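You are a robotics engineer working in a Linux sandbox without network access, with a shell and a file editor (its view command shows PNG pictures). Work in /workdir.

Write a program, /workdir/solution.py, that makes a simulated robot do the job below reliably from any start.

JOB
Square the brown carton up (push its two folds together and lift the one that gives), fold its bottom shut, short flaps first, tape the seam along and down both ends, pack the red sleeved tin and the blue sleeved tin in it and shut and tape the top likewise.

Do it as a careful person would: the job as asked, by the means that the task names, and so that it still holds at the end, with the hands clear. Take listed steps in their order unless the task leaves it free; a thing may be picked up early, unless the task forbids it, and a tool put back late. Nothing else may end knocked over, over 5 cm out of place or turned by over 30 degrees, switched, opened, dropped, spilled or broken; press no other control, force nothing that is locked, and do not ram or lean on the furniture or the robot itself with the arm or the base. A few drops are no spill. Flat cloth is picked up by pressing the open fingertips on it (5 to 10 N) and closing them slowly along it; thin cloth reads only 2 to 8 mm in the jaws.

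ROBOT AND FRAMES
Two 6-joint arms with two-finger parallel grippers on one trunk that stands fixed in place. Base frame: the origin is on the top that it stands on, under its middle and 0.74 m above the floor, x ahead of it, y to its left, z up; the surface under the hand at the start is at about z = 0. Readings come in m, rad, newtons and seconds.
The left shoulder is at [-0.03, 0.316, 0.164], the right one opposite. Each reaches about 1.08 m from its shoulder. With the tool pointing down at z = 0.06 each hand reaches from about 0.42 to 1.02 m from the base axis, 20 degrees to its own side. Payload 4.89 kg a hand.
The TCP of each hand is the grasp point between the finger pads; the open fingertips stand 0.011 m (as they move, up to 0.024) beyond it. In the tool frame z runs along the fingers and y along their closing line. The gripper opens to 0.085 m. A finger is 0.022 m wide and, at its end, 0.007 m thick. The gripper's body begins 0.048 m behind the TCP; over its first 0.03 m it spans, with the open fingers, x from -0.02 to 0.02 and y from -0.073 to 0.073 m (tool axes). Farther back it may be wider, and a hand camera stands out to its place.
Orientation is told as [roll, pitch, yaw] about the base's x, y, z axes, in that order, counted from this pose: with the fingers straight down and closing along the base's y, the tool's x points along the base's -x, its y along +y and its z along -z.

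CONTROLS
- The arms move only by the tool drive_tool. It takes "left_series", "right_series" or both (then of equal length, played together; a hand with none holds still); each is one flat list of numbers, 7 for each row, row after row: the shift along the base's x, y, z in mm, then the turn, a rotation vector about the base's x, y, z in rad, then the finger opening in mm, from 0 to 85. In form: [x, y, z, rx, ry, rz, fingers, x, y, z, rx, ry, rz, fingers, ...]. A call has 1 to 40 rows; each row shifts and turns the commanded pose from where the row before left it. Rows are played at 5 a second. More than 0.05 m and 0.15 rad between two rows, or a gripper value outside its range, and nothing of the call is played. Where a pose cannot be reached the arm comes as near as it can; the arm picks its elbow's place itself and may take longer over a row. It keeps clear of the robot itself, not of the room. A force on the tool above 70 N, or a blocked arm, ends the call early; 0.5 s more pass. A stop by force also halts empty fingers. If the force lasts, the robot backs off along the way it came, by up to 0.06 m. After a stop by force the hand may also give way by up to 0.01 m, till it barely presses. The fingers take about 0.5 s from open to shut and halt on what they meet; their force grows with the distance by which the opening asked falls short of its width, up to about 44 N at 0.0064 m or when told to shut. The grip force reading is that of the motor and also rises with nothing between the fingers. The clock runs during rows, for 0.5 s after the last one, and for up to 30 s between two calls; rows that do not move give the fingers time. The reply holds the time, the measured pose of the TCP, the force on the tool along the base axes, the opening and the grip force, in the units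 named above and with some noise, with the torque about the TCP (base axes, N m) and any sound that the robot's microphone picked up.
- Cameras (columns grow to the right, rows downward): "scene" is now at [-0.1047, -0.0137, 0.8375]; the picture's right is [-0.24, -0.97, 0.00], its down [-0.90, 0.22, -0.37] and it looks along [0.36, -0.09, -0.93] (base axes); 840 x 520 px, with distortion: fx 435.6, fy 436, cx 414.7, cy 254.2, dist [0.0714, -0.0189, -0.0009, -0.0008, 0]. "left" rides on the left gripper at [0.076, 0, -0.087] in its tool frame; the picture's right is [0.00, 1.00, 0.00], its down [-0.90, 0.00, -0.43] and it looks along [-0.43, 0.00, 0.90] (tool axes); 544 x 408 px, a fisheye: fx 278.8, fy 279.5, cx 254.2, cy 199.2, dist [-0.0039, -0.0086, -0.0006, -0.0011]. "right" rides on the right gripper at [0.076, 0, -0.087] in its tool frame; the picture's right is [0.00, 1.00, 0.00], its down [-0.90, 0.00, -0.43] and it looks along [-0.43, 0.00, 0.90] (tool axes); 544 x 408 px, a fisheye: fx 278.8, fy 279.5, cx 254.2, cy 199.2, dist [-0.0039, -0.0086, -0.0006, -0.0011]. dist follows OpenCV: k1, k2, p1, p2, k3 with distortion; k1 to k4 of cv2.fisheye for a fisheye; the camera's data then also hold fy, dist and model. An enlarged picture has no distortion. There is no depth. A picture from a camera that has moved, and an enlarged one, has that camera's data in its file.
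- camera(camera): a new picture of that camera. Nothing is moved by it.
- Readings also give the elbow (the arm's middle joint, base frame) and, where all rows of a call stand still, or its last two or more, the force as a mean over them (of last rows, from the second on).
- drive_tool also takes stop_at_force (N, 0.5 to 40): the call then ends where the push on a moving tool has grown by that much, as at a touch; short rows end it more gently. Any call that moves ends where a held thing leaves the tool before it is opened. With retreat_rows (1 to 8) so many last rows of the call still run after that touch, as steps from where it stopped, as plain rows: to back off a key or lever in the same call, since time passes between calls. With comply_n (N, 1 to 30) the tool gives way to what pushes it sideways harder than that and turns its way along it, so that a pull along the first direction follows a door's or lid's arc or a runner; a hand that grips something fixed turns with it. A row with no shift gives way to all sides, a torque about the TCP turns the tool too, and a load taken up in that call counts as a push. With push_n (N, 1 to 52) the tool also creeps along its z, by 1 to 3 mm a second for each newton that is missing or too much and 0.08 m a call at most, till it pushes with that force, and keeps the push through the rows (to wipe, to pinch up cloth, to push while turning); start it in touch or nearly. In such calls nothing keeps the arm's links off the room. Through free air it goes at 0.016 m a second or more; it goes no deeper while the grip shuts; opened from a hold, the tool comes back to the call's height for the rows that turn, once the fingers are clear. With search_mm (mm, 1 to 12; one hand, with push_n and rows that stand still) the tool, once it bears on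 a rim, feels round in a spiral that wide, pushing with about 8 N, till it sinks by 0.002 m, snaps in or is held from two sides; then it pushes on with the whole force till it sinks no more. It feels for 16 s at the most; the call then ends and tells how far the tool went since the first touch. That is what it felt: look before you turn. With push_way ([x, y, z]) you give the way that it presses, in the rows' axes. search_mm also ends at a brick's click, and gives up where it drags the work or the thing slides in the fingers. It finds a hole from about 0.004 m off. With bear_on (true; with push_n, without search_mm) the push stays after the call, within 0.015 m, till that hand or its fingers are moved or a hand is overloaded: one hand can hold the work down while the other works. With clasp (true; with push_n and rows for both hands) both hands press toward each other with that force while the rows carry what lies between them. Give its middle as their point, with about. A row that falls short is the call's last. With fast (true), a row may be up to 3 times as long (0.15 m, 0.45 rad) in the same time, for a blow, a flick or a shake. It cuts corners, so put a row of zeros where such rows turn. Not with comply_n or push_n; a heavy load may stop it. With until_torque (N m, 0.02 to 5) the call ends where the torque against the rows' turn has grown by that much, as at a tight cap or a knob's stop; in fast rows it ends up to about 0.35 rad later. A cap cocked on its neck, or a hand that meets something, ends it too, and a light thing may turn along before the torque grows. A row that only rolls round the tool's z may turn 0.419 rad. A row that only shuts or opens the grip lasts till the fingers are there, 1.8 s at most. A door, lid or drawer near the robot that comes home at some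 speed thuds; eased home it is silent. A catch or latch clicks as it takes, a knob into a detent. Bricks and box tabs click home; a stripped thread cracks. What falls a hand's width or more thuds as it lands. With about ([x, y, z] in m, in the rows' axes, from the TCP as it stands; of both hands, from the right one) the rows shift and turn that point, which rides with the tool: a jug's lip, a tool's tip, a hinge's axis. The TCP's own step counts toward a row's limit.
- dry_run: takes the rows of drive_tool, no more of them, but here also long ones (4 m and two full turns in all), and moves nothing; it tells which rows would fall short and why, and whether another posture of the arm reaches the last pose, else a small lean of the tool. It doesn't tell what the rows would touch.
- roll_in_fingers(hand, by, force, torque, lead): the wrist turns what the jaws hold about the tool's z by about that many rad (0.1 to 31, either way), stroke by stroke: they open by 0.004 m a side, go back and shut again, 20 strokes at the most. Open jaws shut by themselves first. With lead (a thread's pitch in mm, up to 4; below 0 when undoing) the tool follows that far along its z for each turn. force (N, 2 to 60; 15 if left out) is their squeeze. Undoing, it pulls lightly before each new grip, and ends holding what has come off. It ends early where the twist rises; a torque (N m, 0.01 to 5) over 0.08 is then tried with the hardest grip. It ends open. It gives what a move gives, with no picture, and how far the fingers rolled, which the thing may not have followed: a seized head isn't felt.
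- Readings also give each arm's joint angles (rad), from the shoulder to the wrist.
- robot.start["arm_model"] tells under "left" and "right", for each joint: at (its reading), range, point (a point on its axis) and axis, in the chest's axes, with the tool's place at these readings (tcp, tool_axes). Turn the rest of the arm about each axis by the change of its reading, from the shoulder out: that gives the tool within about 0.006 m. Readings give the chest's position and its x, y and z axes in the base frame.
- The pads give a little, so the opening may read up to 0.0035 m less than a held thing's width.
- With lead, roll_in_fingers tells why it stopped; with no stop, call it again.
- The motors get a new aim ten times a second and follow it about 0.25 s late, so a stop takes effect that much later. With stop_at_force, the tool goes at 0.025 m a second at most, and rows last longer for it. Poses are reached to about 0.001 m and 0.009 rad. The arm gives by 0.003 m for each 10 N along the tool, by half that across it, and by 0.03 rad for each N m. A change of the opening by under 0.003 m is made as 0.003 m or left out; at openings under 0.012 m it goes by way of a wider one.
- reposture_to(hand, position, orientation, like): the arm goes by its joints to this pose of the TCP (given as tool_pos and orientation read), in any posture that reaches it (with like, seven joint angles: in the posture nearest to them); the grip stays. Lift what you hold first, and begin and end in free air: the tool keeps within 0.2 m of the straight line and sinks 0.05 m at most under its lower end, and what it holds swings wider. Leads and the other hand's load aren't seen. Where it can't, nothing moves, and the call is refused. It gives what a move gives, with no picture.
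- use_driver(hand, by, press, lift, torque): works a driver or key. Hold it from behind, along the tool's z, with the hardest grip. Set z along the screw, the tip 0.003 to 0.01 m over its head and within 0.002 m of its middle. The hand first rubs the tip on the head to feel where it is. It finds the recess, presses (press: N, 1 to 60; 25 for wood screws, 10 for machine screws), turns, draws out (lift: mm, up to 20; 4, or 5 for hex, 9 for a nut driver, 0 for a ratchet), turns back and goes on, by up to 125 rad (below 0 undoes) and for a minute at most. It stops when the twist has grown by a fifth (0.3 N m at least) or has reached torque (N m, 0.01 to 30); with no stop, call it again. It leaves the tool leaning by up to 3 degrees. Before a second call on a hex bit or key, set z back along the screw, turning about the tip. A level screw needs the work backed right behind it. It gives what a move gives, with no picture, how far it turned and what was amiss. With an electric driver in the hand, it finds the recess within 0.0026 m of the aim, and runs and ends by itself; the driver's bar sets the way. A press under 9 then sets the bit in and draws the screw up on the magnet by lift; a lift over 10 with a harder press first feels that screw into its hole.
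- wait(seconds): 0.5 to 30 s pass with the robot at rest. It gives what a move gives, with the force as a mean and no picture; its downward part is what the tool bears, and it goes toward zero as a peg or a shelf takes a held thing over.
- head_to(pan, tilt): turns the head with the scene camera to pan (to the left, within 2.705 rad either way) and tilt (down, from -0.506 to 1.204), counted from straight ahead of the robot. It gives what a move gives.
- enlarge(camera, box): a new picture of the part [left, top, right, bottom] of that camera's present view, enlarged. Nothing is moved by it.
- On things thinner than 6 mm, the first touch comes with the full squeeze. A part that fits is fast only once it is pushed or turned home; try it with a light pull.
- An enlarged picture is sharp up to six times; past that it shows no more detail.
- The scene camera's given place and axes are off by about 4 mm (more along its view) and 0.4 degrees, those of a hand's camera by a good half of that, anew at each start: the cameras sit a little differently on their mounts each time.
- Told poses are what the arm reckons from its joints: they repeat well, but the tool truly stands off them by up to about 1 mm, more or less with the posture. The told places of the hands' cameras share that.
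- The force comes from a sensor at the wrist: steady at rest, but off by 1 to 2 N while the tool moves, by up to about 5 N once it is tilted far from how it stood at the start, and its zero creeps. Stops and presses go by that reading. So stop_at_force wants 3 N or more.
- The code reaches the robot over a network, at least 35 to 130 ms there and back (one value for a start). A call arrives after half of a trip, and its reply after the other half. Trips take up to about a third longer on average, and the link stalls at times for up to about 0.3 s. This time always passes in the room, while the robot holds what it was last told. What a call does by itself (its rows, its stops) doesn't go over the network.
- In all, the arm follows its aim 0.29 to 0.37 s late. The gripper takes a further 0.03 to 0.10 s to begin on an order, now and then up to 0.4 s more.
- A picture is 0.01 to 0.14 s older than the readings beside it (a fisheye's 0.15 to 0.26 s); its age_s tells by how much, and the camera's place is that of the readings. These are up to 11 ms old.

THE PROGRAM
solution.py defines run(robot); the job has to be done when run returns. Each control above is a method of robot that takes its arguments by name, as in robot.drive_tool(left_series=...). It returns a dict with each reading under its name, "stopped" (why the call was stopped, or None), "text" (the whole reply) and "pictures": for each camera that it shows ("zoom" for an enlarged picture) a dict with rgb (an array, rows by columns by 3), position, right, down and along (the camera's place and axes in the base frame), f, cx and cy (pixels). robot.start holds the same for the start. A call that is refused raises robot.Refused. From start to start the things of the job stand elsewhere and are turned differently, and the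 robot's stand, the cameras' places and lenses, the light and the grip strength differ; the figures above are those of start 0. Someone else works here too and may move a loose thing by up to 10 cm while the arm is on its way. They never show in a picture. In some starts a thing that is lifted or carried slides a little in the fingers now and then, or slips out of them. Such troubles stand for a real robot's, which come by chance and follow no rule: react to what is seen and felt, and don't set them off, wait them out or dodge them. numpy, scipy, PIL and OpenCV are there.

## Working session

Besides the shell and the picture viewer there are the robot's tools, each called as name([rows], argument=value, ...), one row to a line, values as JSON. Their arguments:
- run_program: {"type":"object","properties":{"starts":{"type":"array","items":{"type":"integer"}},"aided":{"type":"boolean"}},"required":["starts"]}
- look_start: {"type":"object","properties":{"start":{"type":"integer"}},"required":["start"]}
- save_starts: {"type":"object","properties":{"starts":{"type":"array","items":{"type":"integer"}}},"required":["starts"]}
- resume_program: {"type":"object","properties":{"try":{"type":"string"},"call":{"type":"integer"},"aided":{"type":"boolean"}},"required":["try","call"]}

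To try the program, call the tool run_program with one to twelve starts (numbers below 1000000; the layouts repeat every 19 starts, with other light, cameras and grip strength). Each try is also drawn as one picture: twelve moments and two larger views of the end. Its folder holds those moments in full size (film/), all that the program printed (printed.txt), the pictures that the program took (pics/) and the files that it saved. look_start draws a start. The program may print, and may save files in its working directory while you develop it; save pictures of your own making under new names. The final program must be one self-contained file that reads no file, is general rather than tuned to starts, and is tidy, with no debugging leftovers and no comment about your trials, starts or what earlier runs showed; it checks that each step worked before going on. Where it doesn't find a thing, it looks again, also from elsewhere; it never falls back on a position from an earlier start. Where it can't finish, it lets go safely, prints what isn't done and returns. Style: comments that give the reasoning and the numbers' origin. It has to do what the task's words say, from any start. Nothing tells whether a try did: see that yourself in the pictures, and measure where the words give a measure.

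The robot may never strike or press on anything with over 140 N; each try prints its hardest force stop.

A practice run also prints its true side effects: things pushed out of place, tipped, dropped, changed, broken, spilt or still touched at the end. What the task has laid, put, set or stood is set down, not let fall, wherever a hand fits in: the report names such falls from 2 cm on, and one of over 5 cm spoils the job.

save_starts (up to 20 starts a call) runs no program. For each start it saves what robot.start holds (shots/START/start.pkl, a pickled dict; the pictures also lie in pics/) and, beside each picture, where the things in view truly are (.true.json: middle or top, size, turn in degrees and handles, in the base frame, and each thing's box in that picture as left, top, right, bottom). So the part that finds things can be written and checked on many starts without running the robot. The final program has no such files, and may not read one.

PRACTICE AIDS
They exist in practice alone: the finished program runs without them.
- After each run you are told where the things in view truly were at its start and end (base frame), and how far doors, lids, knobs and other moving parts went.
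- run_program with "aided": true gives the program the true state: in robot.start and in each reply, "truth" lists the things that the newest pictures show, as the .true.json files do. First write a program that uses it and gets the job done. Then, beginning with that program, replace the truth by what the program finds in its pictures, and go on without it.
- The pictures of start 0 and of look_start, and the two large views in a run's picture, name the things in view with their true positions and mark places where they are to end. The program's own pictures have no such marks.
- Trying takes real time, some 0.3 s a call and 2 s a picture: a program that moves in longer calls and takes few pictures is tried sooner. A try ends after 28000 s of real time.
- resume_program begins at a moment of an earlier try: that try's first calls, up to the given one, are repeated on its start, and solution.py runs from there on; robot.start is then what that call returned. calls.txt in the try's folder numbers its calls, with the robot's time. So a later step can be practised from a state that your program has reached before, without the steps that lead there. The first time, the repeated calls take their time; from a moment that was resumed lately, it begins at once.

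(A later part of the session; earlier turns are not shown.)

```bash
cd /workdir; sed -n 1,340p src/e_job.py
```

```text
# ------------------------------------------------------------------------------------------ plans

def tin_grip(lean, camera):
    """The tool in a tin's frame: across it, the fingertips 18 mm down its sides, leant along it."""
    return pose(Z * (2 * TIN[2] + 0.002), leaning(X, lean, camera * X))


def gun_grip(lean, camera, at):
    """The tool in the gun's frame: across the handle, leant towards the nose."""
    return pose([at, HANDLE_LINE, 0.032], leaning(X, lean, camera * X))


# The gun's handle lies too near the right arm's base for an upright hand, so that hand leans over the
# roll, the farther back the more it leans. For taping the left hand comes from behind the handle.
FETCH_GRIPS = [gun_grip(lean, camera, at) for lean, at in ((30, -0.058), (15, -0.05), (40, -0.07), (50, -0.085))
               for camera in (1, -1)]
TAPING_GRIPS = [gun_grip(lean, 1, -0.06) for lean in (-25, -18, -33)]
UPRIGHT_TIN_GRIPS = [tin_grip(0, camera) for camera in (1, -1)]
TIN_GRIPS = [tin_grip(lean, camera) for lean in (0, 15, -15, 30, -30) for camera in (1, -1)]
JAWS = {"gun": 0.05, **{name: OPEN for name in TINS}}   # the opening with which the hand comes
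APPROACH = 0.08   # a grip is lined up from this far back, where the hand's camera sees the thing whole

LEG = 0.07        # how far the roller goes down each end wall; the blade cuts 28 mm above it
START_TILT, END_TILT, CUT_TILT = 5, 50, 34


def reaching(place, grip):
    """The tool lined up before a grip, at it, and lifted."""
    return [drawn_back(place @ grip, APPROACH), place @ grip, raised(place @ grip, 0.05)]


def gun_pose(along, height, tilt):
    """In the box's ground frame, the gun with its roller's middle there, its handle tilted ahead of upright."""
    nose, roll_side = -Z * cos(tilt) - X * sin(tilt), Z * sin(tilt) - X * cos(tilt)
    return placed(ROLLER, np.array([along, 0, height]), np.column_stack([nose, roll_side, np.cross(nose, roll_side)]))


def taping_outline(box, grip):
    """The tool's main poses in taping: five while a hand holds ahead of it, then five with that hand behind."""
    top = box.top()
    wall, over = OUTER[0] + ROLLER_RADIUS, top + ROLLER_RADIUS
    return [box.ground() @ gun_pose(*where) @ grip for where in (
        (-wall - 0.03, top - LEG, START_TILT), (-wall, top - LEG, START_TILT), (-wall, top - 0.03, START_TILT),
        (-wall, over, START_TILT), (-0.07, over, START_TILT + 5), (0.06, over, 40), (wall, over, END_TILT),
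        (wall, top - LEG, END_TILT), (wall, top - LEG, CUT_TILT), (wall + 0.03, top - LEG, CUT_TILT))]


def fold_edge(flat, lean, side, along, height):
    """A half open hand beside a fold, touching it with the fingertips' inner edges only.

    Flat finger faces would pinch both layers of card and lock the fold.
    """
    rotation = leaning(side * X, lean, side * X)
    return flat @ touching(np.array([along, 0, height]), rotation, 0.05, -side * X)


def fixed_fold_hand(flat, gap, height=0.004, lean=10):
    return fold_edge(flat, lean, -1, FIXED_FOLD - gap, height)


def giving_fold_hand(flat, angle, gap, lift):
    """The hand at the fold that gives, when the narrow wall under it stands at this angle."""
    return fold_edge(flat, 15, 1, INNER[0] + 2 * INNER[1] * cos(angle) + gap, CARD + 2 * INNER[1] * sin(angle) + lift)


def lying_box(flat):
    return Box(flat @ pose(0 * Z, turn(X, -90)))


def flap_hand(ground, hinge, outward, rotation, angle, radius=0.055):
    """Shut fingertips on the outside of a flap that is folded in by this angle."""
    push = -outward * cos(angle) - Z * sin(angle)
    point = hinge + (Z * cos(angle) - outward * sin(angle)) * radius - push * CARD
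    return ground @ touching(point, rotation, SHUT, push)


def least_room(*moves):
    return min(move.room for move in moves)


class Planner:
    """Chooses places on the table and the hands' moves. Nothing here moves the robot."""

    def __init__(self, cell):
        self.cell = cell
        self.left, self.right = cell.arms

    @contextmanager
    def supposing(self, without=(), **blocks):
        """For a while, reckon with these blocks too, and without those named."""
        kept = self.cell.blocks
        self.cell.blocks = {name: part for name, part in {**kept, **blocks}.items() if name not in without}
        try:
            yield
        finally:
            self.cell.blocks = kept

    def floor_room(self, frames, balls, skip=()):
        """For each pose, the least room of these balls, laid out from it, on the table."""
        centres = apply(np.reshape(frames, (-1, 4, 4)), balls[:, :3])
        return self.cell.room_at(np.concatenate([centres, balls[:, 3:] + 0 * centres[..., :1]], -1), skip).min(-1)

    @staticmethod
    def best(candidates, room_of, what):
        """The first candidate with room enough, else the roomiest of the first thirty."""
        rooms = []
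        for candidate in candidates[:30]:
            try:
                rooms.append(room_of(candidate))
            except Trouble:
                rooms.append(0)
            if rooms[-1] > 0.012:
                break
        if max(rooms, default=0) <= 0:
            raise Trouble(f"no room {what}")
        return candidates[np.argmax(rooms)]

    def carrying(self, arms, name, place, grips, spots):
        """The move that takes a loose thing to one of the spots, earlier ones by preference."""
        def moves():
            return [Move(reaching(place, grip) + reaching(spot, grip), spot) for spot in spots for grip in grips]

        arm = max(arms, key=lambda arm: self.cell.merit(self.cell.rate(arm, moves(), JAWS[name], work=name)).max(initial=-1))
        return self.cell.choose(arm, moves(), JAWS[name], work=name)

    def tin_spots(self, name, place, reserved):
        """Free spots for a tin where the left hand can take it upright; none if it lies on one now."""
        outline = footprint(-TIN[0], TIN[0], TIN[1])

        def is_clear(frames):
            points = apply(frames, outline[:, :3])
            return np.min([block_distance(points, *block).min(-1) for block in reserved], 0) > 0.015

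        def is_handy(frames):
            moves = [Move(reaching(frame, grip)) for frame in frames for grip in UPRIGHT_TIN_GRIPS]
            return self.cell.rate(self.left, moves, OPEN, work=name).reshape(-1, 2).max(1) > 0.008

        if is_clear(place[None])[0] and is_handy([place])[0]:
            return []
        spots = np.array([on_table(*spot) for spot in product(sweep(0, 0.56, 0.01), sweep(-0.2, 0.35, 0.01), (0, 45, 90, 135))])
        spots = spots[is_clear(spots)]
        room = self.floor_room(spots, np.vstack([outline, footprint(-0.01, 0.01, OPEN / 2)]), [name])
        order = np.argsort(-np.minimum(room, 0.025) + 0.02 * norm(spots[:, :3, 3] - place[:3, 3]))
        spots = spots[order[room[order] > 0.01][:400]]
        spots = spots[is_handy(spots)]
        if not len(spots):
            raise Trouble(f"no free spot for the {name}")
        return [spot @ on_table(0, 0, yaw) for spot in spots[:20] for yaw in (0, 180)]

    def gun_spot(self, box, grip, home):
        """The right hand's move that lays the gun where the left hand can take it by its taping grip."""
        spots = np.array([on_table(*spot) for spot in product(sweep(0.18, 0.42, 0.02), sweep(-0.58, -0.2, 0.02), range(105, 300, 15))])
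        with self.supposing(box=box.roofed()):
            spots = spots[self.floor_room(spots, GUN_BALLS, ["gun"]) > 0.012]
            # The box is still to be turned over, so the gun had best lie well away from it.
            gaps = block_distance(apply(spots, GUN_BALLS[:, :3]), box.ground(), OUTER).min(-1) - 0.035
            spots, gaps = spots[gaps > 0.03], gaps[gaps > 0.03]
            room = self.cell.rate(self.left, [Move(reaching(spot, grip)) for spot in spots], JAWS["gun"], work="gun")
            order = np.argsort(-np.minimum(room, PLENTY) - 0.05 * np.minimum(gaps, 0.1))
            order = order[room[order] > 0][:40]
            move = self.carrying([self.right], "gun", home, FETCH_GRIPS, spots[order])
        move.room = min(move.room, room[norm((spots - move.way).reshape(-1, 16)).argmin()])
        return move

    def taping_site(self, gun):
        """Where the box is to stand, with the left hand's grip on the gun and the gun's spot.

        The seam has to lie about diagonal, so that the left arm has the gun at its own side.
        """
        sites = [on_table(*site) for site in product(sweep(0.24, 0.32, 0.02), sweep(-0.2, 0.01, 0.015), (45, 35, 55))]
        sites.sort(key=lambda site: norm((table_place(site) - [0.28, 0, 45]) * [1, 0.7, 0.003]))
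        with self.supposing(without=["carton", *TINS]):
            free = self.floor_room(sites, footprint(-0.125, 0.125, OUTER[1])) > 0.02

            def room_of(candidate):
                site, grip = candidate
                upside_down, upright = Box(site @ pose(0 * Z, turn(X, 180))), Box(site, (-1,))
                return least_room(*self.taping(upside_down, grip), *self.taping(upright, grip), self.gun_spot(upside_down, grip, gun))

            site, grip = self.best(list(product(np.array(sites)[free], TAPING_GRIPS)), room_of, "to tape the box")
            return site, grip, self.gun_spot(Box(site @ pose(0 * Z, turn(X, 180))), grip, gun).way

    def squaring(self, flat, slide):
        """The outlines of both hands' moves in squaring, the carton sliding lengthwise between them."""
        slid = flat @ pose(X * slide)
        fixed = Move([fixed_fold_hand(flat, 0.012, 0.06), fixed_fold_hand(flat, 0.012),
                      fixed_fold_hand(slid, 0.003, 0.0095, 25), fixed_fold_hand(slid, 0.03, 0.05, 25)])
        giving = Move([giving_fold_hand(flat, 2, 0.012, 0.05), giving_fold_hand(flat, 2, 0.012, 0),
                       *[giving_fold_hand(slid, angle, 0, 0) for angle in (65, 90, 135)]])
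        return fixed, giving

    def squaring_site(self, flat, taping_site):
        """Where the flat carton is to lie, and how far it is to slide as it opens."""
        sites = [on_table(*site) for site in product(sweep(0.18, 0.33, 0.015), sweep(-0.2, 0.14, 0.02), (-90, -80, -70, -60, -100))]
        with self.supposing(without=["carton", *TINS]):
            free = self.floor_room(sites, footprint(FIXED_FOLD - 0.02, GIVING_FOLD + 0.02, FLAT_HALF_WIDTH), ["mounts"]) > 0.015
            candidates = list(product([flat, *np.array(sites)[free]], (0, 0.04, -0.04, 0.08, -0.08)))
            pairs = [self.squaring(*candidate) for candidate in candidates]
            room = np.min([self.cell.rate(arm, [pair[k] for pair in pairs], 0.05) for k, arm in enumerate(self.cell.arms)], 0)
            ends = np.array([site @ pose(X * slide) for site, slide in candidates])
            room = np.minimum(room, self.floor_room(ends, footprint(FIXED_FOLD - 0.04, INNER[0], FLAT_HALF_WIDTH), ["mounts"]))
            # Best of all it stays where it is, and ends near the taping site.
            cost = [0.3 * norm(end[:3, 3] - taping_site[:3, 3]) + 0.1 * abs(slide) + 0.04 * (site is not flat)
                    + 0.1 * norm(site[:3, 3] - flat[:3, 3]) for end, (site, slide) in zip(ends, candidates)]
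            order = np.argsort(cost - 4 * np.minimum(room, 0.015))
            order = order[room[order] > 0]
            return candidates[self.best(order, lambda k: min(room[k], least_room(*self.standing_up(lying_box(ends[k]), taping_site))),
                                        "to square the carton")]

    def dragging(self, flat, site):
        """One hand's move that slides the flat carton under two fingertips."""
        outline, start, goal = footprint(FIXED_FOLD, GIVING_FOLD, FLAT_HALF_WIDTH), table_place(flat), table_place(site)
        goal[2] = start[2] + wrapped(goal[2] - start[2])
        corners = find_path(lambda places: self.floor_room([on_table(*place) for place in places], outline, ["carton", "mounts"]),
                            start, goal, np.array([0.05, 0.05, 15]), 0.01)
        last = goal - corners[-2]   # the carton lags behind the soft fingertips by 4 mm and 5 degrees
        corners[-1] = goal + [*0.004 * unit(last[:2] + 1e-9), np.clip(last[2], -5, 5)]
        way = [on_table(*place) for a, b in zip(corners, corners[1:]) for place in np.linspace(a, b, 5)]

        def moves():
            holds = [touching(np.array([at, 0, 0.011]), leaning(X, lean, camera * X), OPEN, -Z)
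                     for at in (0.04, 0, 0.09) for lean in (0, -15, 15, -30, 30) for camera in (1, -1)]
            return [Move([raised(flat @ hold, 0.06), *[place @ hold for place in way], raised(way[-1] @ hold, 0.06)]) for hold in holds]

        arm = max(self.cell.arms, key=lambda arm: self.cell.merit(self.cell.rate(arm, moves(), OPEN, work="carton")).max())
        return self.cell.choose(arm, moves(), OPEN, work="carton")

    def rolling(self, box, axis, senses, end_at):
        """Both hands' moves that roll the clasped box a quarter turn about its own x or y axis.

        One hand's two fingertips turn it, the other's shut tips are the pivot. `senses` are the
        directions that will do; its middle ends over the point `end_at`.
        """
        middle, half, about = box.frame[:3, 3], OUTER @ axis, box.frame[:3, :3] @ axis
        leftward = about * np.sign(about[1])

        def carried(sense):
            """The box's poses: lifted 12 mm, turned with its lowest corner at that height, set down."""
            frames = [pose(middle + (end_at - middle) * (X + Y) * share, turn(about, 90 * sense * share) @ box.frame[:3, :3])
                      for share in sweep(0, 1, 1 / 12)]
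            frames = [raised(frame, 0.012 - box.lowest(frame)) for frame in frames]
            return [box.frame] + frames + [raised(frames[-1], -0.012)]

        def clasping(frames, outward, cone, swing, opening):
            rotation = axes(-outward * cos(cone) - turn(leftward, swing) @ Z * sin(cone), outward)
            tool = touching(middle + outward * (half - 0.002), rotation, opening, -outward)   # 2 mm each make 5 N
            steps = np.array(frames) @ inverse(box.frame)
            poses = [step @ tool if opening else pose(apply(step, middle) - middle) @ tool for step in steps]
            clear, away = pose(outward * 0.02), pose(outward * 0.04 + Z * 0.02)
            return Move([away @ poses[0], clear @ poses[0], *poses, clear @ poses[-1], away @ poses[-1]], (frames[-1], sense))

        pairs = []
        for turner, sense in product(self.cell.arms, senses):
            frames, choices = carried(sense), []
            for arm, outward in ((self.left, leftward), (self.right, -leftward)):
                if arm is turner:   # it swings through a quarter turn, so it starts 45 degrees back
                    opening, swings = 0.06, np.array([0, 15, -15, 30, -30]) - 45 * sense * np.sign(about[1])
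                else:
                    opening, swings = SHUT, (0, 25, -25, 50, -50)
                choices += [[clasping(frames, outward, cone, swing, opening) for cone in (56, 48, 64) for swing in swings], opening]
            with self.supposing(box=box.solid()), suppress(Trouble):
                pairs.append(self.cell.choose_pair(*choices, "box"))
        if not pairs:
            raise Trouble("the arms have no room to roll the box")
        return pairs[self.cell.merit(np.array([least_room(*pair) for pair in pairs])).argmax()]

    def standing_up(self, box, site):
        return self.rolling(box, X, (-1,), (box.frame[:3, 3] + site[:3, 3]) / 2)

    def steering(self, box, site):
        """The left hand's move that slides the standing box to a site, holding it by an upright long flap."""
        ground, rim, moves = box.ground(), box.top() - CARD + FLAP, []
        for side, lean, camera in product((1, -1), (0, 15, -15, 30, -30), (1, -1)):
            grip = pose([0, side * (INNER[1] + CARD / 2), rim - 0.012], leaning(X, lean, camera * X))
            way = [blend(ground, site, share) @ grip for share in sweep(0, 1, 0.25)]
            moves.append(Move([drawn_back(way[0], 0.06), *way, drawn_back(way[-1], 0.06)]))
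        return self.cell.choose(self.left, moves, 0.04, work="box")

    def short_folding(self, box):
        """Both hands' moves that fold a short flap each, so that their pushes cancel."""
        ground, top = box.ground(), box.top()

        def moves(outward):
            hinge, found = outward * INNER[0] + Z * (top - 2 * CARD), []
            for lean, aside, camera in product((20, 10, 30), (0, 10, -10), (1, -1)):
                rotation = turn(X, aside) @ leaning(outward, lean, camera * outward)
                poses = [flap_hand(ground, hinge, outward, rotation, angle) for angle in (-20, *sweep(0, 120, 10), 90, 50)]
                found.append(Move([raised(poses[0], 0.05), *poses, raised(poses[-1], 0.06)]))
            return found

        with self.supposing(box=box.body(*[([0, side * INNER[1], top], [INNER[0], CARD, FLAP]) for side in (1, -1)])):
            return self.cell.choose_pair(moves(X), SHUT, moves(-X), SHUT, "box")

    def long_folding(self, box):
        """The moves that fold the first long flap, hold the short ones down meanwhile, and fold the second."""
        ground, top = box.ground(), box.top()

        def moves(outward):
            hinge, found = outward * INNER[1] + Z * (top - CARD), []
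            for lean, aside, camera in product((35, 25, 45), (0, 20, -20), (outward, -outward, X, -X)):
                rotation = turn(Y, aside) @ leaning(outward, lean, camera)
                poses = [flap_hand(ground, hinge, outward, rotation, angle, np.interp(angle, [0, 40], [0.067, 0.048]))
                         for angle in (-20, *sweep(-5, 90, 10), 60, 30)]
                found.append(Move([pose(ground[:3, :3] @ outward * 0.03 + Z * 0.03) @ poses[0], *poses, raised(poses[-1], 0.06)]))
            return found

        holds = [ground @ touching(np.array([0, -0.035, top - CARD]), leaning(-Y, lean, camera * Y), OPEN, -Z)
                 for lean, camera in product((0, 5), (-1, 1))]
        with self.supposing(box=box.body(([0, -INNER[1], top], [INNER[0], CARD, FLAP]))):
            first, hold = self.cell.choose_pair(moves(Y), SHUT, [Move([raised(hold, 0.11), hold]) for hold in holds], OPEN, "box")
        with self.supposing(box=box.body()):
            return first, hold, self.cell.choose(self.right, moves(-Y), SHUT, work="box", beside=first.balls[-4:])

    def taping(self, box, grip):
        """The outline of the left hand's move with the gun, and the right hand's holds ahead of it and behind it."""
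        def holds(places, yaws):
            """The open hand across the seam, a fingertip on each long flap."""
            tools = [box.ground() @ touching(np.array([at, 0, box.top()]), turn(Z, yaw) @ leaning(X, lean, camera * X), 0.065, -Z)
                     for at, yaw, lean, camera in product(places, yaws, (40, 25, 55, 10), (1, -1))]
            return [Move([raised(tool, 0.07), tool]) for tool in tools]

        with self.supposing(without=["gun"], box=box.body()):
            taper = self.cell.choose(self.left, [Move(taping_outline(box, grip))], HANDLE_WIDTH, load_of("gun", grip), "box")
        with self.supposing(without=["gun"], box=box.body()):
            ahead = self.cell.choose(self.right, holds((0.05, 0.07, 0.03), (-20, -35, 0, -50)), 0.065, work="box", beside=taper.balls[:5])
            behind = self.cell.choose(self.right, holds((-0.075, -0.06), (180, 165, 195, 150, 210)), 0.065, work="box", beside=taper.balls[5:])
        return taper, ahead, behind

    def packing(self, box, side):
        """The left hand's move that lays a tin lengthwise in one half of the box.

        The knuckles are nearly as wide as the box, so the hand goes in upright along its middle and
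        then swings about them. It keeps 2 cm off the middle, to leave room for its camera.
        """
        ground, floor, rim = box.ground(), 2 * CARD, box.top() - CARD + FLAP
        swing, knuckles, moves = 15, 0.095, []
        for camera in (1, -1):
            upright = ground @ pose(-0.02 * camera * X + Z * floor) @ tin_grip(0, camera)
            about = ground @ pose(Z * (upright[2, 3] + knuckles))
            swung = raised(about @ pose(0 * Z, turn(X, side * swing)) @ inverse(about) @ upright, 0.004)
```

```bash
cd /workdir; sed -n 340,670p src/e_job.py
```

```text
            swung = raised(about @ pose(0 * Z, turn(X, side * swing)) @ inverse(about) @ upright, 0.004)
            moves.append(Move([raised(upright, rim + 0.02), raised(upright, 0.05), raised(swung, 0.046), swung]))
        with self.supposing(box=box.walls()):
            return self.cell.choose(self.left, moves, 2 * TIN[1], work="box")


# -------------------------------------------------------------------------------------------- job

TRIES = 3


class Job:
    """The steps of the job, and where the things are believed to be."""

    def __init__(self, robot):
        self.cell = Cell(robot)
        self.eyes, self.plan = Eyes(self.cell), Planner(self.cell)
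        self.left, self.right = self.cell.arms
        self.places = {}   # of the loose things on the table
        self.box = self.taping_site = self.taping_grip = self.gun_spot = self.gun_home = self.squaring_site = None

    # ---- loose things

    def set_place(self, name, place):
        self.places[name] = place
        self.cell.blocks[name] = blocks_of(name, place)

    def forget(self, name):
        del self.places[name], self.cell.blocks[name]

    def set_box(self, box):
        self.box = box
        self.cell.blocks["box"] = box.solid()

    def survey(self):
        for name, place in self.eyes.survey().items():
            self.set_place(name, place)

    def pick(self, arm, name, grips, spot=None):
        """Take up a loose thing by the best of the grips with which it can also be set down on `spot`."""
        cell = self.cell
        width, opening = HANDLE_WIDTH if name == "gun" else 2 * TIN[1], JAWS[name]
        for _ in range(2 * TRIES):
            place = self.places[name]
            moves = [Move(reaching(place, grip) + ([] if spot is None else reaching(spot, grip)), grip) for grip in grips]
            move = cell.choose(arm, moves, opening, work=name)
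            cell.begin(move)
            seen = self.eyes.loose_thing(name, self.places, arm)
            self.set_place(name, seen)
            if (apart(seen, place) > np.array([0.025, 0.25])).any():
                continue   # it has been moved: line up anew
            above, tool, lifted = reaching(seen, move.way)
            cell.drive({arm: [above, drawn_back(tool, 0.05)]})
            cell.drive({arm: [tool]}, 0.006, guard=12)
            cell.grip(arm, SHUT)
            if abs(arm.width - width) < 0.007:
                self.forget(name)
                arm.load = load_of(name, move.way)
                cell.drive({arm: [lifted]}, 0.015)
                return move.way, seen
            cell.grip(arm, opening)
            cell.drive({arm: [above]})
        raise Trouble(f"could not grip the {name}")

    def put(self, arm, name, grip, place):
        """Set a held thing down on the table and let go."""
        cell, (above, tool, lifted) = self.cell, reaching(place, grip)
        cell.travel(arm, lifted)
        cell.drive({arm: [raised(tool, 0.02)]}, 0.02)
        cell.drive({arm: [tool]}, 0.004, guard=25)
        cell.grip(arm, 0.05 if name == "gun" else arm.width + 0.016)
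        arm.load = NO_LOAD
        self.set_place(name, place)
        cell.drive({arm: [above]}, 0.025)

    def carry(self, arms, name, grips, spots):
        """Take a loose thing to one of the spots; return where it was."""
        move = self.plan.carrying(arms, name, self.places[name], grips, spots)
        grip, place = self.pick(move.arm, name, grips, move.way)
        self.put(move.arm, name, grip, move.way)
        return place

    # ---- making room

    def choose_sites(self):
        self.taping_site, self.taping_grip, self.gun_spot = self.plan.taping_site(self.places["gun"])
        self.squaring_site = self.plan.squaring_site(self.places["carton"], self.taping_site)

    def park_tins(self):
        """Move each tin that is in the carton's way, or that the left hand cannot take upright."""
        flat, (site, slide) = self.places["carton"], self.squaring_site
        reserved = [*blocks_of("carton", site), *blocks_of("carton", blend(flat, site, 0.5)), *blocks_of("gun", self.gun_spot),
                    (site @ pose(X * (min(slide, 0) + FIXED_FOLD)), np.array([0.04, FLAT_HALF_WIDTH, 0.01])),
                    (self.taping_site, np.array([0.135, 0.1, 0.01]))]
        for name in sorted(TINS, key=lambda name: -self.places[name][0, 3]):
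            spots = self.plan.tin_spots(name, self.places[name], reserved)
            if spots:
                self.carry(self.cell.arms, name, TIN_GRIPS, spots)

    def drag_carton(self):
        """Slide the flat carton to the squaring site."""
        cell, site = self.cell, self.squaring_site[0]
        for _ in range(TRIES + 1):
            if (apart(self.places["carton"], site) < np.array([0.01, 0.08])).all():
                return
            move = self.plan.dragging(self.places["carton"], site)
            arm, poses = move.arm, move.poses
            cell.begin(move)
            unloaded = arm.force
            cell.drive({arm: [raised(poses[1], 0.002)]}, 0.015)
            cell.press(arm, -Z, 10, 0.0003, unloaded)
            sunk = arm.aim[2, 3] - poses[1][2, 3]
            cell.drive({arm: [raised(tool, sunk) for tool in poses[1:-1]]}, 0.012, 0.05)
            cell.drive({arm: poses[-1:]}, 0.02)
            self.set_place("carton", site)
            self.set_place("carton", self.eyes.flat_carton(site))
        raise Trouble("could not slide the carton to a free place")

    # ---- squaring and turning

    def square(self):
        """Push the folds together, lift the one that gives, and fold it past square so that it stays."""
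        cell, left, right, flat, slide = self.cell, self.left, self.right, self.places["carton"], self.squaring_site[1]
        slid = flat @ pose(X * slide)

        def arc(frame, first, last, gap, lift):
            return [giving_fold_hand(frame, angle, gap, lift) for angle in sweep(first, last, 5)]

        fixed, giving = self.plan.squaring(flat, slide)
        with self.plan.supposing(without=["carton"]):
            pair = cell.choose_pair([fixed], 0.05, [giving], 0.05, "carton")
        cell.begin(*pair)
        cell.drive({left: [fixed_fold_hand(flat, 0.012)], right: arc(flat, 2, 2, 0.012, 0.002)}, 0.008, guard=15)
        cell.drive({left: [fixed_fold_hand(flat, -0.003)], right: arc(flat, 2, 2, -0.003, 0.002)}, 0.002)   # about 12 N
        cell.drive({right: arc(flat, 2, 10, -0.003, 0.002)}, 0.003)
        cell.drive({right: arc(flat, 15, 60, -0.002, 0.001)}, 0.01)
        cell.drive({left: [fixed_fold_hand(slid, -0.002)], right: arc(slid, 60, 60, -0.002, 0.001)}, 0.008)
        # The left fingers lean out of the rising wall's way; then the right ones, which now sit in the
        # notch of their fold, hold the box down alone.
        cell.drive({left: [fixed_fold_hand(slid, 0.003, 0.0095, 25)], right: arc(slid, 65, 90, 0, -0.001)}, 0.012)
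        cell.drive({right: arc(slid, 90, 90, 0, -0.005)}, 0.002)
        cell.drive({left: [fixed_fold_hand(slid, 0.015, 0.012, 25), fixed.poses[-1]]}, 0.015)
        self.forget("carton")
        self.set_box(lying_box(slid))
        cell.fold_back(left)
        # The creases spring back by about 45 degrees, less the longer they are held.
        cell.drive({right: [giving_fold_hand(slid, angle, 0, -0.004 * (135 - angle) / 45) for angle in sweep(95, 135, 5)]}, 0.01)
        cell.wait(5)
        cell.drive({right: arc(slid, 130, 80, 0, 0.001) + arc(slid, 80, 80, 0.02, 0.04)}, 0.012)
        self.look_at_box()

    def look_at_box(self):
        self.cell.fold_back(*self.cell.arms)
        self.set_box(self.eyes.box(self.box))

    def roll(self, pair):
        """Clasp the box, roll it a quarter turn and set it down; return the sense of the roll."""
        cell, (frame, sense) = self.cell, pair[0].way
        cell.begin(*pair)
        for first, last, step in ((1, 2, 0.02), (2, 3, 0.003), (3, -3, 0.015), (-3, -2, 0.003), (-2, -1, 0.005), (-1, None, 0.02)):
            cell.play(pair, first, last, step)
        self.set_box(Box(frame, self.box.shut))
        self.look_at_box()
        return sense

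    def stand_bottom_up(self):
        self.roll(self.plan.standing_up(self.box, self.taping_site))

    def turn_over(self):
        sense = self.roll(self.plan.rolling(self.box, Y, (1, -1), self.taping_site[:3, 3]))
        self.roll(self.plan.rolling(self.box, Y, (sense,), self.taping_site[:3, 3]))

    def steer(self):
        """Slide the standing box to the taping site."""
        cell, site = self.cell, self.taping_site
        for _ in range(TRIES):
            if (apart(self.box.ground(), site) < np.array([0.012, 0.07])).all():
                return
            move = self.plan.steering(self.box, site)
            cell.begin(move)
            cell.play([move], 1, 2, 0.008, guard=6)
            cell.grip(self.left, 0.012)
            cell.grip(self.left, SHUT)
            cell.play([move], 2, -1, 0.01, 0.06)
            cell.grip(self.left, 0.03)
            cell.play([move], -1, None, 0.02)
            self.set_box(Box(site @ inverse(self.box.ground()) @ self.box.frame, self.box.shut))
            self.look_at_box()
        raise Trouble("could not slide the box to the taping site")

    # ---- flaps

    def fold_short_flaps(self):
        """Fold the short flaps well past flat; they spring back to about 70 degrees."""
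        cell, pair = self.cell, self.plan.short_folding(self.box)
        cell.begin(*pair)
        cell.play(pair, 1, 2, 0.008, guard=6)
        cell.play(pair, 2, -3, 0.006)
        cell.wait(2)
        cell.play(pair, -3, None, 0.015)

    def fold_long_flaps(self):
        """Fold the long flaps over the short ones; they spring back to about 50 degrees.

        A long flap would jam on the edge of a short one that stands up, so the right hand holds both
        short flaps down until the first long one covers them. The left then holds that one shut.
        """
        cell, left, right = self.cell, self.left, self.right
        first, hold, second = self.plan.long_folding(self.box)
        cell.begin(first, hold)
        unloaded = left.force
        cell.drive({right: [raised(hold.poses[1], 0.04)]}, 0.02)
        cell.drive({right: [raised(hold.poses[1], -0.012)]}, 0.005, guard=15)
        cell.play([first], 1, 2, 0.02)
        cell.play([first], 2, -3, 0.005, guard=15)
        cell.press(left, -Z, 8, 0.0003, unloaded)
        cell.play([hold], 0, 1, 0.02)
        left.engaged = True
        cell.begin(second)
        left.engaged = False
        cell.play([second], 1, 2, 0.02)
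        cell.play([second], 2, -3, 0.005, guard=15)
        cell.wait(2)
        cell.play([first, second], -3, None, 0.015)
        cell.blocks["box"] = self.box.roofed()

    # ---- tape

    def fetch_gun(self):
        """The right hand lays the gun where the left one can take it."""
        self.gun_home = self.carry([self.right], "gun", FETCH_GRIPS, [self.gun_spot])

    def return_gun(self):
        self.carry([self.right], "gun", FETCH_GRIPS, [self.gun_home])

    def tape(self):
        """One strip up the near end wall, along the seam and down the far end wall, cut there."""
        cell, left, right, top, grip = self.cell, self.left, self.right, self.box.top(), self.taping_grip
        ground, (_, ahead, behind) = self.box.ground(), self.plan.taping(self.box, grip)
        wall, over = OUTER[0] + ROLLER_RADIUS, top + ROLLER_RADIUS
        self.pick(left, "gun", [grip])

        def tool(along, height, tilt, push=0 * Z):
            """The tool pose for the roller there, advanced by as much as arm and grip give under `push`."""
            gun = ground @ gun_pose(along, height, tilt)
            lever, push = apply(gun, ROLLER) - apply(gun, grip[:3, 3]), ground[:3, :3] @ push
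            return pose(0.00022 * push + 0.04 * np.cross(np.cross(lever, push), lever)) @ gun @ grip

        def roller():
            return apply(inverse(ground) @ left.tool @ inverse(grip), ROLLER)

        def hold_down(move):
            left.engaged = True
            cell.begin(move)
            left.engaged = False
            unloaded = right.force
            cell.drive({right: [raised(move.poses[1], 0.002)]}, 0.008)
            cell.press(right, -Z, 16, 0.0003, unloaded)

        along = ground[:3, 0]
        cell.travel(left, tool(-wall - 0.03, top - LEG, START_TILT))
        hold_down(ahead)
        unloaded = left.force
        cell.drive({left: [tool(-wall, top - LEG, START_TILT)]}, 0.006)
        cell.press(left, along, 4.5, 0.0014, unloaded)
        ground = ground @ pose(X * (roller()[0] + wall))   # where the wall was felt
        cell.drive({left: [tool(-wall, top - 0.006, START_TILT, 4.5 * X)]}, 0.005)
        cell.drive({left: [tool(-wall + 0.009, over + 0.003, START_TILT), tool(-0.095, over + 0.003, START_TILT)]}, 0.003)
        cell.press(left, -Z, 8, 0.0003, unloaded)
        grip = pose(X * (roller()[2] - over)) @ grip   # the hand sits that much nearer the nose than it meant to
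        cell.drive({left: [tool(-0.07, over, START_TILT + 5, -8 * Z)]}, 0.005)
        cell.play([ahead], 0, 1, 0.02)
        cell.fold_back(right)
        cell.drive({left: [tool(at, over, tilt, -8 * Z) for at, tilt in zip(sweep(-0.05, 0.06, 0.02), np.linspace(15, 40, 7))]}, 0.007)
        cell.blocks["box"] = self.box.body()
        hold_down(behind)
        # Pushed down on the edge, the roller would wedge there and shove the box, so it goes round it free.
        cell.drive({left: [tool(0.098, over, END_TILT, -6 * Z), tool(wall - 0.007, over - 0.003, END_TILT),
                           tool(wall + 0.001, over - 0.009, END_TILT), tool(wall + 0.002, top - 0.014, END_TILT)]}, 0.004)
        cell.press(left, -along, 4.5, 0.001, unloaded)
        wall = roller()[0]
        cell.drive({left: [tool(wall, top - LEG, END_TILT, -4.5 * X)]}, 0.005)
        for tilt in sweep(44, CUT_TILT, 2):   # standing the gun up brings its blade to the tape
            cell.heard = ""
            cell.drive({left: [tool(wall, top - LEG, tilt, -4.5 * X)]}, 0.005, 0.03)
            if "snap" in cell.heard:
                break
        cell.drive({left: [tool(wall + 0.03, top - LEG, tilt)]}, 0.008)
        cell.play([behind], 0, 1, 0.02)
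        self.set_box(Box(self.box.frame, self.box.shut + (round(self.box.frame[2, 2]),)))
        self.put(left, "gun", grip, self.gun_spot)
        self.look_at_box()

    # ---- packing

    def pack(self, name, side):
        """Lay a tin lengthwise in one half of the box."""
        cell, left, move = self.cell, self.left, self.plan.packing(self.box, side)
        above, inside, aside, down = move.poses
        self.pick(left, name, UPRIGHT_TIN_GRIPS)
        cell.travel(left, above)
        cell.drive({left: [inside, aside]}, 0.008, 0.05, guard=8)
        cell.drive({left: [down]}, 0.005, guard=12)
        cell.grip(left, left.width + 0.008)
        left.load = NO_LOAD
        cell.drive({left: [aside, inside, above]}, 0.015, 0.08)
        self.look_at_box()

    # ---- the whole

    def steps(self):
        return [("find the things", self.survey), ("plan", self.choose_sites), ("clear a place", self.park_tins),
                ("slide the carton there", self.drag_carton), ("square the carton", self.square),
                ("stand it bottom up", self.stand_bottom_up), ("steer", self.steer), ("fetch the gun", self.fetch_gun),
                ("short flaps", self.fold_short_flaps), ("long flaps", self.fold_long_flaps), ("tape the bottom", self.tape),
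                ("turn the box over", self.turn_over), ("steer", self.steer), ("pack the red tin", lambda: self.pack("red tin", 1)),
                ("pack the blue tin", lambda: self.pack("blue tin", -1)), ("steer", self.steer),
                ("short flaps", self.fold_short_flaps), ("long flaps", self.fold_long_flaps), ("tape the top", self.tape),
                ("put the gun back", self.return_gun)]


def run(robot):
    job = Job(robot)
    for what, step in job.steps():
        print("step:", what)
        step()
```

```bash
cd /workdir; cat dev/spy.py dev/build.py dev/l.sh; cat /tmp/x.py; ls runs | tail -8
```

```text
# ---- dev: logging
import time as _time, json as _json, traceback as _tb, pickle as _pickle
np.set_printoptions(precision=4,suppress=True,linewidth=200)
_LOG=open('log.txt','a',buffering=1)
def log(*a): print(*a,file=_LOG)
def _mm(f): p=table_place(f); return '(%.0f %.0f %.1f)'%(p[0]*1000,p[1]*1000,p[2])
class Spy:
    def __init__(s,robot): s.robot=robot; s.start=robot.start; s.Refused=robot.Refused; s.n=globals().get('CALL0',0); s.truth={}; s.cell=None; s.t=0; s.new={}
    def __getattr__(s,name):
        def f(**kw):
            r=getattr(s.robot,name)(**kw); s.n+=1; s.t=r.get('time',s.t)
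            if name in('camera','enlarge'): s.new={}
            for t in r.get('truth') or (): s.truth[t['name']]=t; s.new[t['name']]=t
            fr=[x for x in _tb.extract_stack() if x.name not in('_run_code','_run_module_as_main','run_path','_run_module_code','f','drive','play','run','<lambda>','w','<module>')][-2:]
            o='%d %s t=%.0f'%(s.n,'/'.join('%s:%d'%(x.name,x.lineno) for x in fr),s.t)
            if name in('camera','enlarge'):
                with open('truth.jsonl','a') as g: g.write(_json.dumps({'call':s.n,'cam':kw['camera'] if name=='camera' else 'zoom','truth':r.get('truth'),'q':[a.joints.tolist() for a in s.cell.arms],'w':[float(a.width) for a in s.cell.arms],'corr':s.job.eyes.mount.tolist(),'box':None if s.job.box is None else [s.job.box.frame.tolist(),s.job.box.shut],'places':{n:p.tolist() for n,p in s.job.places.items()},'step':s.step})+'\n')
                log(o,name,kw['camera'])
            elif name in('drive_tool','wait'):
                for h in [k[:-7] for k in kw if k.endswith('series')] or ['left','right']:
                    o+=' |%s p%s F%s M%s w%.1f'%(h[0],np.round(np.array(r[h+'_tool_pos'])*1000).astype(int).tolist(),r[h+'_wrist_force'],r[h+'_wrist_torque'],r[h+'_grip_width']*1000)
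                if r.get('heard'): o+=' H:'+str(r['heard'])[:60]
                if r['stopped']: o+=' STOP '+str(r['stopped'])[:90]
                if 'out of reach' in r['text']: o+=' REACH '+[l for l in r['text'].split('\n') if 'out of reach' in l][0][-110:]
                log(o.replace(', ',','))
            return r
        return f
def _true(spy,name):
    n,d={'carton':('brown carton',0),'gun':('red tape gun',0),'red tin':('red sleeved tin',90),'blue tin':('blue sleeved tin',90)}[name]
    t=spy.new.get(n); return '-' if t is None else _mm(on_table(*t['centre'][:2],t['yaw']+d))
def _wrap(cls,name,show):
    g=getattr(cls,name)
    def w(*a,**k):
        r=g(*a,**k); show(r,*a); return r
    setattr(cls,name,w)
_find=find
def find(picture,name,near=None):
    r=_find(picture,name,near); log('  find',name,'-' if r[0] is None else _mm(r[0]),'%.2f'%r[1],'true',_true(SPY,name)); return r
_wrap(Eyes,'flat_carton',lambda r,s,p: log('  carton',_mm(r),'meant',_mm(p),'true',_true(SPY,'carton')))
def true_box(spy,box):
    T=spy.new
    log('  flaps',' '.join('%s=%.0f'%(''.join(w[0] for w in k.split()[2:4]),t['now']) for k,t in sorted(T.items()) if 'now' in t and 'carton' in k),
        [(k,[t.get(x) for x in('centre','top','yaw','tilt') if x in t]) for k,t in T.items() if k in('brown carton','brown carton inside') or 'sleeved' in k])
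    f=box.frame; t=T.get('brown carton'); i=T.get('brown carton inside')
    if t is not None:
        c=np.array(t['centre']); ax=0 if abs(f[2,0])<0.5 else 1
        d=wrapped(t['yaw']-np.degrees(np.arctan2(f[1,ax],f[0,ax])),90); R=turn(Z,d)@f[:3,:3]; return pose(c-R@[0,0.077,0],R)
    if i is not None and abs(f[2,2])>0.9: return pose([*i['top'][:2],0],turn(Z,wrapped(i['yaw']-table_place(f)[2],90))@f[:3,:3])
if not hasattr(Eyes,'box'):
    def _box(s,box):
        s.close_up(box.frame[:3,3],0.22); f=true_box(SPY,box)
        if f is None: log('  BOX NOT SEEN'); return box
        log('  box',f[:3,3],'thought',box.frame[:3,3],'turned %.1f'%np.degrees(twist(box.frame,f)[2]))
        if norm(f[:2,3]-box.frame[:2,3])>0.06: raise Trouble('box far off')
        return Box(f,box.shut)
    Eyes.box=_box
def _state(job): return {k:(('Box',v.frame,v.shut) if isinstance(v,Box) else v) for k,v in job.__dict__.items() if k not in('cell','eyes','plan','left','right')},job.cell.blocks,job.cell.clutter,job.eyes.mount,job.eyes.pan,[(a.aim,a.opening,a.load) for a in job.cell.arms]
def dev_job(robot):
    global SPY
    SPY=Spy(robot); job=SPY.job=Job(SPY); SPY.cell=job.cell; SPY.step=''
    return job
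def run(robot):
    first=0
    if globals().get('STATE'):
        import base64,zlib
        if 'left_tool_pos' not in robot.start: robot.start=robot.wait(seconds=0.5)
        job=dev_job(robot); first,SPY.n,(d,job.cell.blocks,job.cell.clutter,job.eyes.mount,job.eyes.pan,arms)=_pickle.loads(zlib.decompress(base64.b64decode(STATE))); job.__dict__.update(d)
        if isinstance(job.box,tuple): job.box=Box(*job.box[1:])
        for a,(a.aim,a.opening,a.load) in zip(job.cell.arms,arms): pass
        job.eyes.overview=Picture(SPY.camera(camera='scene')['pictures']['scene'],NO_LOAD)
    else: job=dev_job(robot)
    t0=_time.time(); done=[]
    try:
        for k,(what,step) in list(enumerate(job.steps()))[first:globals().get('LAST')]:
            _pickle.dump((k,SPY.n,_state(job)),open('state%02d.pkl'%k,'wb')); SPY.step=what
            log('STEP %d %s real %.0f'%(k,what,_time.time()-t0)); done.append('%d@%d'%(k,SPY.n)); step()
        print('done')
    except Trouble as e:
        print('TROUBLE in',k,what,':',e,[(x.name,x.lineno) for x in _tb.extract_tb(e.__traceback__)][1:])
        try: SPY.camera(camera='scene')
        except Exception: pass
    print('steps',' '.join(done),'real %.0f'%(_time.time()-t0))
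# build.py final | dev [RUN STEP] [last=N] [extra.py] : solution.py from src (dev: with logging; RUN STEP: resume state)
import sys,pickle,glob,base64,zlib,os
R=lambda f: open('/workdir/'+f).read()
src=''.join(R('src/'+f) for f in sorted(os.listdir('/workdir/src')) if f.endswith('.py'))
if sys.argv[1]=='dev':
    src+=R('dev/spy.py'); a=sys.argv[2:]
    for x in a:
        if x.startswith('last='): src+='LAST=%s\n'%x[5:]
        if x.endswith('.py'): src+=open(x).read()
    a=[x for x in a if '=' not in x and not x.endswith('.py')]
    if a:
        run=sorted(glob.glob('/workdir/runs/%s*'%a[0]))[-1]; b=open(run+'/state%02d.pkl'%int(a[1]),'rb').read()
        src+='STATE=%r\n'%base64.b64encode(zlib.compress(b)).decode()
        class U(pickle.Unpickler):
            def find_class(s,m,n): return type(n,(),{}) if not m.startswith(('numpy','builtins')) else super().find_class(m,n)
        import io; print('resume',os.path.basename(run),'call',U(io.BytesIO(b)).load()[1])
open('/workdir/solution.py','w').write(src); compile(src,'solution.py','exec')
#!/bin/bash
# l.sh [run-glob] [from-step] [to-step]: print log
cd /workdir; R=$(ls -d runs/${1:-*}* | tail -1); [ "$1" = last ] && R=$(ls -d runs/* | tail -1)
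awk -v a=${2:-0} -v b=${3:-99} '/^STEP/{s=$2} s>=a && s<=b' $R/log.txt | grep -v -E "${X:-fold_back|camera scene|enlarge|travel:}" | cut -c1-${W:-210}
def _flaps(tag):
    r=SPY.enlarge(camera='scene',box=[300,120,520,300]); T={t['name']:t for t in r['truth']}
    log('   ',tag,' '.join('%s=%.0f'%(''.join(w[0] for w in k.split()[2:4]),t['now']) for k,t in sorted(T.items()) if 'now' in t and 'carton' in k),[(t['centre'],t['yaw']) for k,t in T.items() if k=='brown carton'],[(t['top'],t['yaw']) for k,t in T.items() if k=='brown carton inside'])
def fold_long_flaps(self):
        cell, left, right = self.cell, self.left, self.right
        first, hold, second = self.plan.long_folding(self.box)
        cell.begin(first, hold)
        unloaded = left.force; _flaps('begin')
        cell.drive({right: [raised(hold.poses[1], 0.04)]}, 0.02)
        cell.drive({right: [raised(hold.poses[1], -0.012)]}, 0.005, guard=15); _flaps('held')
        cell.play([first], 1, 2, 0.02)
        for k in range(2,8):
            cell.drive({left:[first.poses[k]],right:[right.aim]},0.005); _flaps(k)
        cell.play([first], 8, -3, 0.005, guard=15); _flaps('shut')
        cell.press(left, -Z, 8, 0.0003, unloaded)
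        cell.play([hold], 0, 1, 0.02); _flaps('off')
        left.engaged = True
        cell.begin(second)
        left.engaged = False
        cell.play([second], 1, 2, 0.02)
        cell.play([second], 2, -3, 0.005, guard=15); _flaps('second')
        cell.wait(2)
        cell.play([first, second], -3, None, 0.015); _flaps('end')
        cell.blocks["box"] = self.box.roofed()
Job.fold_long_flaps=fold_long_flaps
038_start7
038_start8
038_start9
039_start16
040_start16
041_start16
042_start16
043_start16
```

```bash
cd /workdir; W=260 X=zzzz dev/l.sh 043; ls runs/043_start16 runs/043_start16/pics | head -40; W=260 dev/l.sh 042 8 9
```

```text
100  t=0 camera scene
STEP 9 long flaps real 0
101 travel:502/fold_back:528 t=257 |r p[290,-384,502] F[-0.9,-0.4,-0.1] M[0.08,-0.14,0.0] w0.0
102 begin:513/travel:507 t=261 |l p[186,113,277] F[-0.7,1.5,0.4] M[-0.09,-0.05,0.03] w0.0
103 begin:513/travel:507 t=266 |r p[312,-28,296] F[-0.1,-0.4,-0.2] M[0.05,0.0,0.01] w85.2
104 fold_long_flaps:1781/_flaps:1775 t=266 enlarge scene
    begin bb=-0 bt=0 bw=93 fb=-0 ft=0 lb=66 lt=0 lw=87 rb=65 rt=-0 rw=87 [([0.235, 0.053, 0.127], -136.0)] [([0.288, -0.002, 0.171], -136.0)]
105 fold_long_flaps:1782 t=267 |r p[312,-29,226] F[-0.2,-0.4,0.3] M[0.06,-0.01,0.02] w85.2
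106 fold_long_flaps:1783 t=270 |r p[312,-28,176] F[-0.3,0.1,3.3] M[0.04,-0.08,0.01] w85.2
107 fold_long_flaps:1783/_flaps:1775 t=270 enlarge scene
    held bb=-0 bt=0 bw=93 fb=-0 ft=0 lb=101 lt=0 lw=87 rb=100 rt=-0 rw=87 [([0.234, 0.053, 0.126], -136.0)] [([0.288, -0.002, 0.171], -136.0)]
108 fold_long_flaps:1784 t=272 |l p[207,92,247] F[-1.1,1.7,0.1] M[-0.19,-0.08,0.03] w0.0
109 fold_long_flaps:1786 t=273 |l p[219,81,252] F[-1.5,2.6,0.7] M[-0.24,-0.12,0.02] w0.0 |r p[312,-28,176] F[-0.3,0.3,3.7] M[0.0,-0.06,0.0] w85.2
110 fold_long_flaps:1786/_flaps:1775 t=273 enlarge scene
    2 bb=-0 bt=0 bw=93 fb=-0 ft=0 lb=101 lt=0 lw=87 rb=100 rt=-0 rw=87 [([0.234, 0.053, 0.126], -136.0)] [([0.288, -0.002, 0.171], -136.0)]
111 fold_long_flaps:1786 t=275 |l p[218,64,255] F[-1.2,4.1,-0.3] M[-0.25,-0.05,-0.01] w0.0 |r p[312,-28,176] F[0.3,-0.8,3.7] M[0.0,-0.03,-0.02] w85.2
112 fold_long_flaps:1786/_flaps:1775 t=275 enlarge scene
    3 bb=-0 bt=0 bw=92 fb=4 ft=0 lb=101 lt=0 lw=88 rb=100 rt=-0 rw=88 [([0.234, 0.053, 0.127], -136.0)] [([0.288, -0.003, 0.171], -136.0)]
113 fold_long_flaps:1786 t=276 |l p[223,57,251] F[-2.6,4.2,1.8] M[-0.19,-0.03,-0.03] w0.0 |r p[313,-29,176] F[0.9,-1.4,3.3] M[0.01,-0.1,-0.01] w85.2
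114 fold_long_flaps:1786/_flaps:1775 t=276 enlarge scene
    4 bb=-0 bt=2 bw=93 fb=11 ft=-0 lb=101 lt=0 lw=87 rb=100 rt=-0 rw=87 [([0.236, 0.051, 0.127], -136.0)] [([0.289, -0.004, 0.171], -136.0)]
115 fold_long_flaps:1786 t=277 |l p[230,51,245] F[-4.3,4.5,3.9] M[-0.17,-0.15,0.05] w0.0 |r p[313,-29,176] F[1.0,-1.3,3.1] M[-0.02,-0.06,0.0] w85.2
116 fold_long_flaps:1786/_flaps:1775 t=277 enlarge scene
    5 bb=-0 bt=7 bw=93 fb=12 ft=-0 lb=101 lt=0 lw=87 rb=99 rt=-0 rw=87 [([0.242, 0.045, 0.127], -136.0)] [([0.295, -0.01, 0.171], -136.0)]
117 fold_long_flaps:1786 t=278 |l p[234,47,237] F[-3.7,4.9,3.9] M[-0.23,-0.06,-0.03] w0.0 |r p[313,-28,176] F[0.8,-1.4,2.9] M[0.05,-0.08,0.0] w85.2
118 fold_long_flaps:1786/_flaps:1775 t=278 enlarge scene
    6 bb=-0 bt=10 bw=93 fb=12 ft=-0 lb=100 lt=0 lw=87 rb=99 rt=-0 rw=87 [([0.246, 0.04, 0.127], -136.0)] [([0.3, -0.015, 0.171], -136.0)]
119 fold_long_flaps:1786 t=280 |l p[237,44,229] F[-4.7,4.0,3.7] M[-0.15,-0.13,0.05] w0.0 |r p[312,-28,176] F[0.8,-1.4,3.0] M[0.05,-0.07,0.0] w85.2
120 fold_long_flaps:1786/_flaps:1775 t=280 enlarge scene
    7 bb=-0 bt=12 bw=93 fb=10 ft=-0 lb=100 lt=0 lw=87 rb=99 rt=-0 rw=87 [([0.251, 0.035, 0.127], -135.0)] [([0.305, -0.02, 0.17], -135.0)]
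121 fold_long_flaps:1787 t=283 |l p[266,21,207] F[-4.0,5.0,3.5] M[-0.21,-0.06,-0.01] w0.0
122 fold_long_flaps:1787/_flaps:1775 t=283 enlarge scene
    shut bb=-0 bt=9 bw=93 fb=5 ft=-2 lb=100 lt=0 lw=87 rb=101 rt=-0 rw=87 [([0.284, 0.007, 0.126], -136.0)] [([0.338, -0.048, 0.171], -136.0)]
123 fold_long_flaps:1788/press:473 t=284 |l p[266,21,206] F[-3.7,4.6,3.4] M[-0.12,-0.06,0.02] w0.0
124 fold_long_flaps:1788/press:473 t=286 |l p[266,21,204] F[-3.6,5.6,3.3] M[-0.21,-0.04,-0.01] w0.0
125 fold_long_flaps:1788/press:473 t=288 |l p[267,21,202] F[-3.9,4.5,2.7] M[-0.23,-0.07,-0.02] w0.0
126 fold_long_flaps:1788/press:473 t=289 |l p[266,21,200] F[-3.7,3.9,1.9] M[-0.26,-0.01,-0.06] w0.0
127 fold_long_flaps:1788/press:473 t=290 |l p[266,21,198] F[-3.0,4.3,2.3] M[-0.23,-0.01,-0.02] w0.0
128 fold_long_flaps:1788/press:473 t=292 |l p[266,21,196] F[-2.8,5.0,3.2] M[-0.17,0.02,-0.07] w0.0
129 fold_long_flaps:1788/press:473 t=293 |l p[266,21,195] F[-3.0,5.0,2.8] M[-0.14,-0.01,0.01] w0.0
130 fold_long_flaps:1788/press:473 t=295 |l p[266,21,194] F[-3.8,3.8,2.5] M[-0.17,-0.07,0.01] w0.0
131  t=295 camera scene
runs/043_start16:
calls.txt
film
film.png
log.txt
pics
printed.txt
solution.py
state09.pkl
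truth.jsonl

runs/043_start16/pics:
131_scene.json
131_scene.png
135_zoom.json
135_zoom.png
139_zoom.json
139_zoom.png
142_zoom.json
142_zoom.png
144_zoom.json
144_zoom.png
146_zoom.json
146_zoom.png
148_zoom.json
148_zoom.png
150_zoom.json
150_zoom.png
152_zoom.json
152_zoom.png
155_zoom.json
155_zoom.png
164_scene.json
164_scene.png
STEP 8 short flaps real 101
96 fold_short_flaps:1552 t=242 |l p[387,96,239] F[-0.7,-0.1,1.2] M[0.07,-0.14,-0.05] w0.0 |r p[188,-103,240] F[0.3,0.1,0.5] M[-0.04,0.03,0.04] w0.0
97 fold_short_flaps:1553 t=248 |l p[321,30,174] F[-0.5,-1.4,3.9] M[0.07,-0.06,-0.05] w0.0 |r p[254,-37,175] F[1.2,2.1,2.5] M[0.06,-0.02,0.03] w0.0
98 fold_short_flaps:1554/wait:465 t=251 |l p[321,30,174] F[-0.3,-1.3,3.7] M[0.05,-0.08,-0.04] w0.0 |r p[254,-37,175] F[1.1,2.0,2.6] M[0.07,-0.03,0.04] w0.0
99 fold_short_flaps:1555 t=254 |l p[343,52,288] F[-0.9,0.5,0.9] M[-0.01,-0.15,-0.04] w0.0 |r p[231,-60,289] F[0.1,-0.1,-0.4] M[0.02,-0.02,0.02] w0.0
STEP 9 long flaps real 122
103 fold_long_flaps:1567 t=267 |r p[306,-22,228] F[0.0,0.3,0.2] M[-0.07,0.02,0.05] w85.2
104 fold_long_flaps:1568 t=269 |r p[306,-22,185] F[-0.6,0.1,3.5] M[0.01,-0.07,0.03] w85.6
105 fold_long_flaps:1569 t=271 |l p[208,91,229] F[-1.3,1.5,0.5] M[-0.1,-0.09,0.09] w0.0
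106 fold_long_flaps:1570 t=277 |l p[267,20,208] F[-2.8,4.1,1.8] M[-0.22,-0.03,-0.03] w0.0
107 fold_long_flaps:1571/press:473 t=278 |l p[268,20,205] F[-2.7,4.0,2.1] M[-0.23,-0.06,-0.01] w0.0
108 fold_long_flaps:1571/press:473 t=280 |l p[267,20,203] F[-2.1,3.0,1.3] M[-0.17,-0.06,0.02] w0.0
109 fold_long_flaps:1571/press:473 t=281 |l p[268,20,201] F[-2.8,3.5,1.7] M[-0.2,-0.03,-0.01] w0.0
110 fold_long_flaps:1571/press:473 t=283 |l p[267,20,199] F[-2.8,2.9,1.5] M[-0.16,-0.02,-0.03] w0.0
111 fold_long_flaps:1571/press:473 t=284 |l p[268,20,196] F[-3.6,3.4,1.8] M[-0.18,-0.1,0.03] w0.0
112 fold_long_flaps:1571/press:473 t=286 |l p[267,20,195] F[-1.5,3.1,1.4] M[-0.17,-0.04,-0.03] w0.0
113 fold_long_flaps:1571/press:473 t=287 |l p[267,20,193] F[-1.6,2.8,1.5] M[-0.15,-0.04,-0.01] w0.0
114 fold_long_flaps:1571/press:473 t=288 |l p[267,20,191] F[-1.9,2.2,1.8] M[-0.05,-0.11,0.08] w0.0
```

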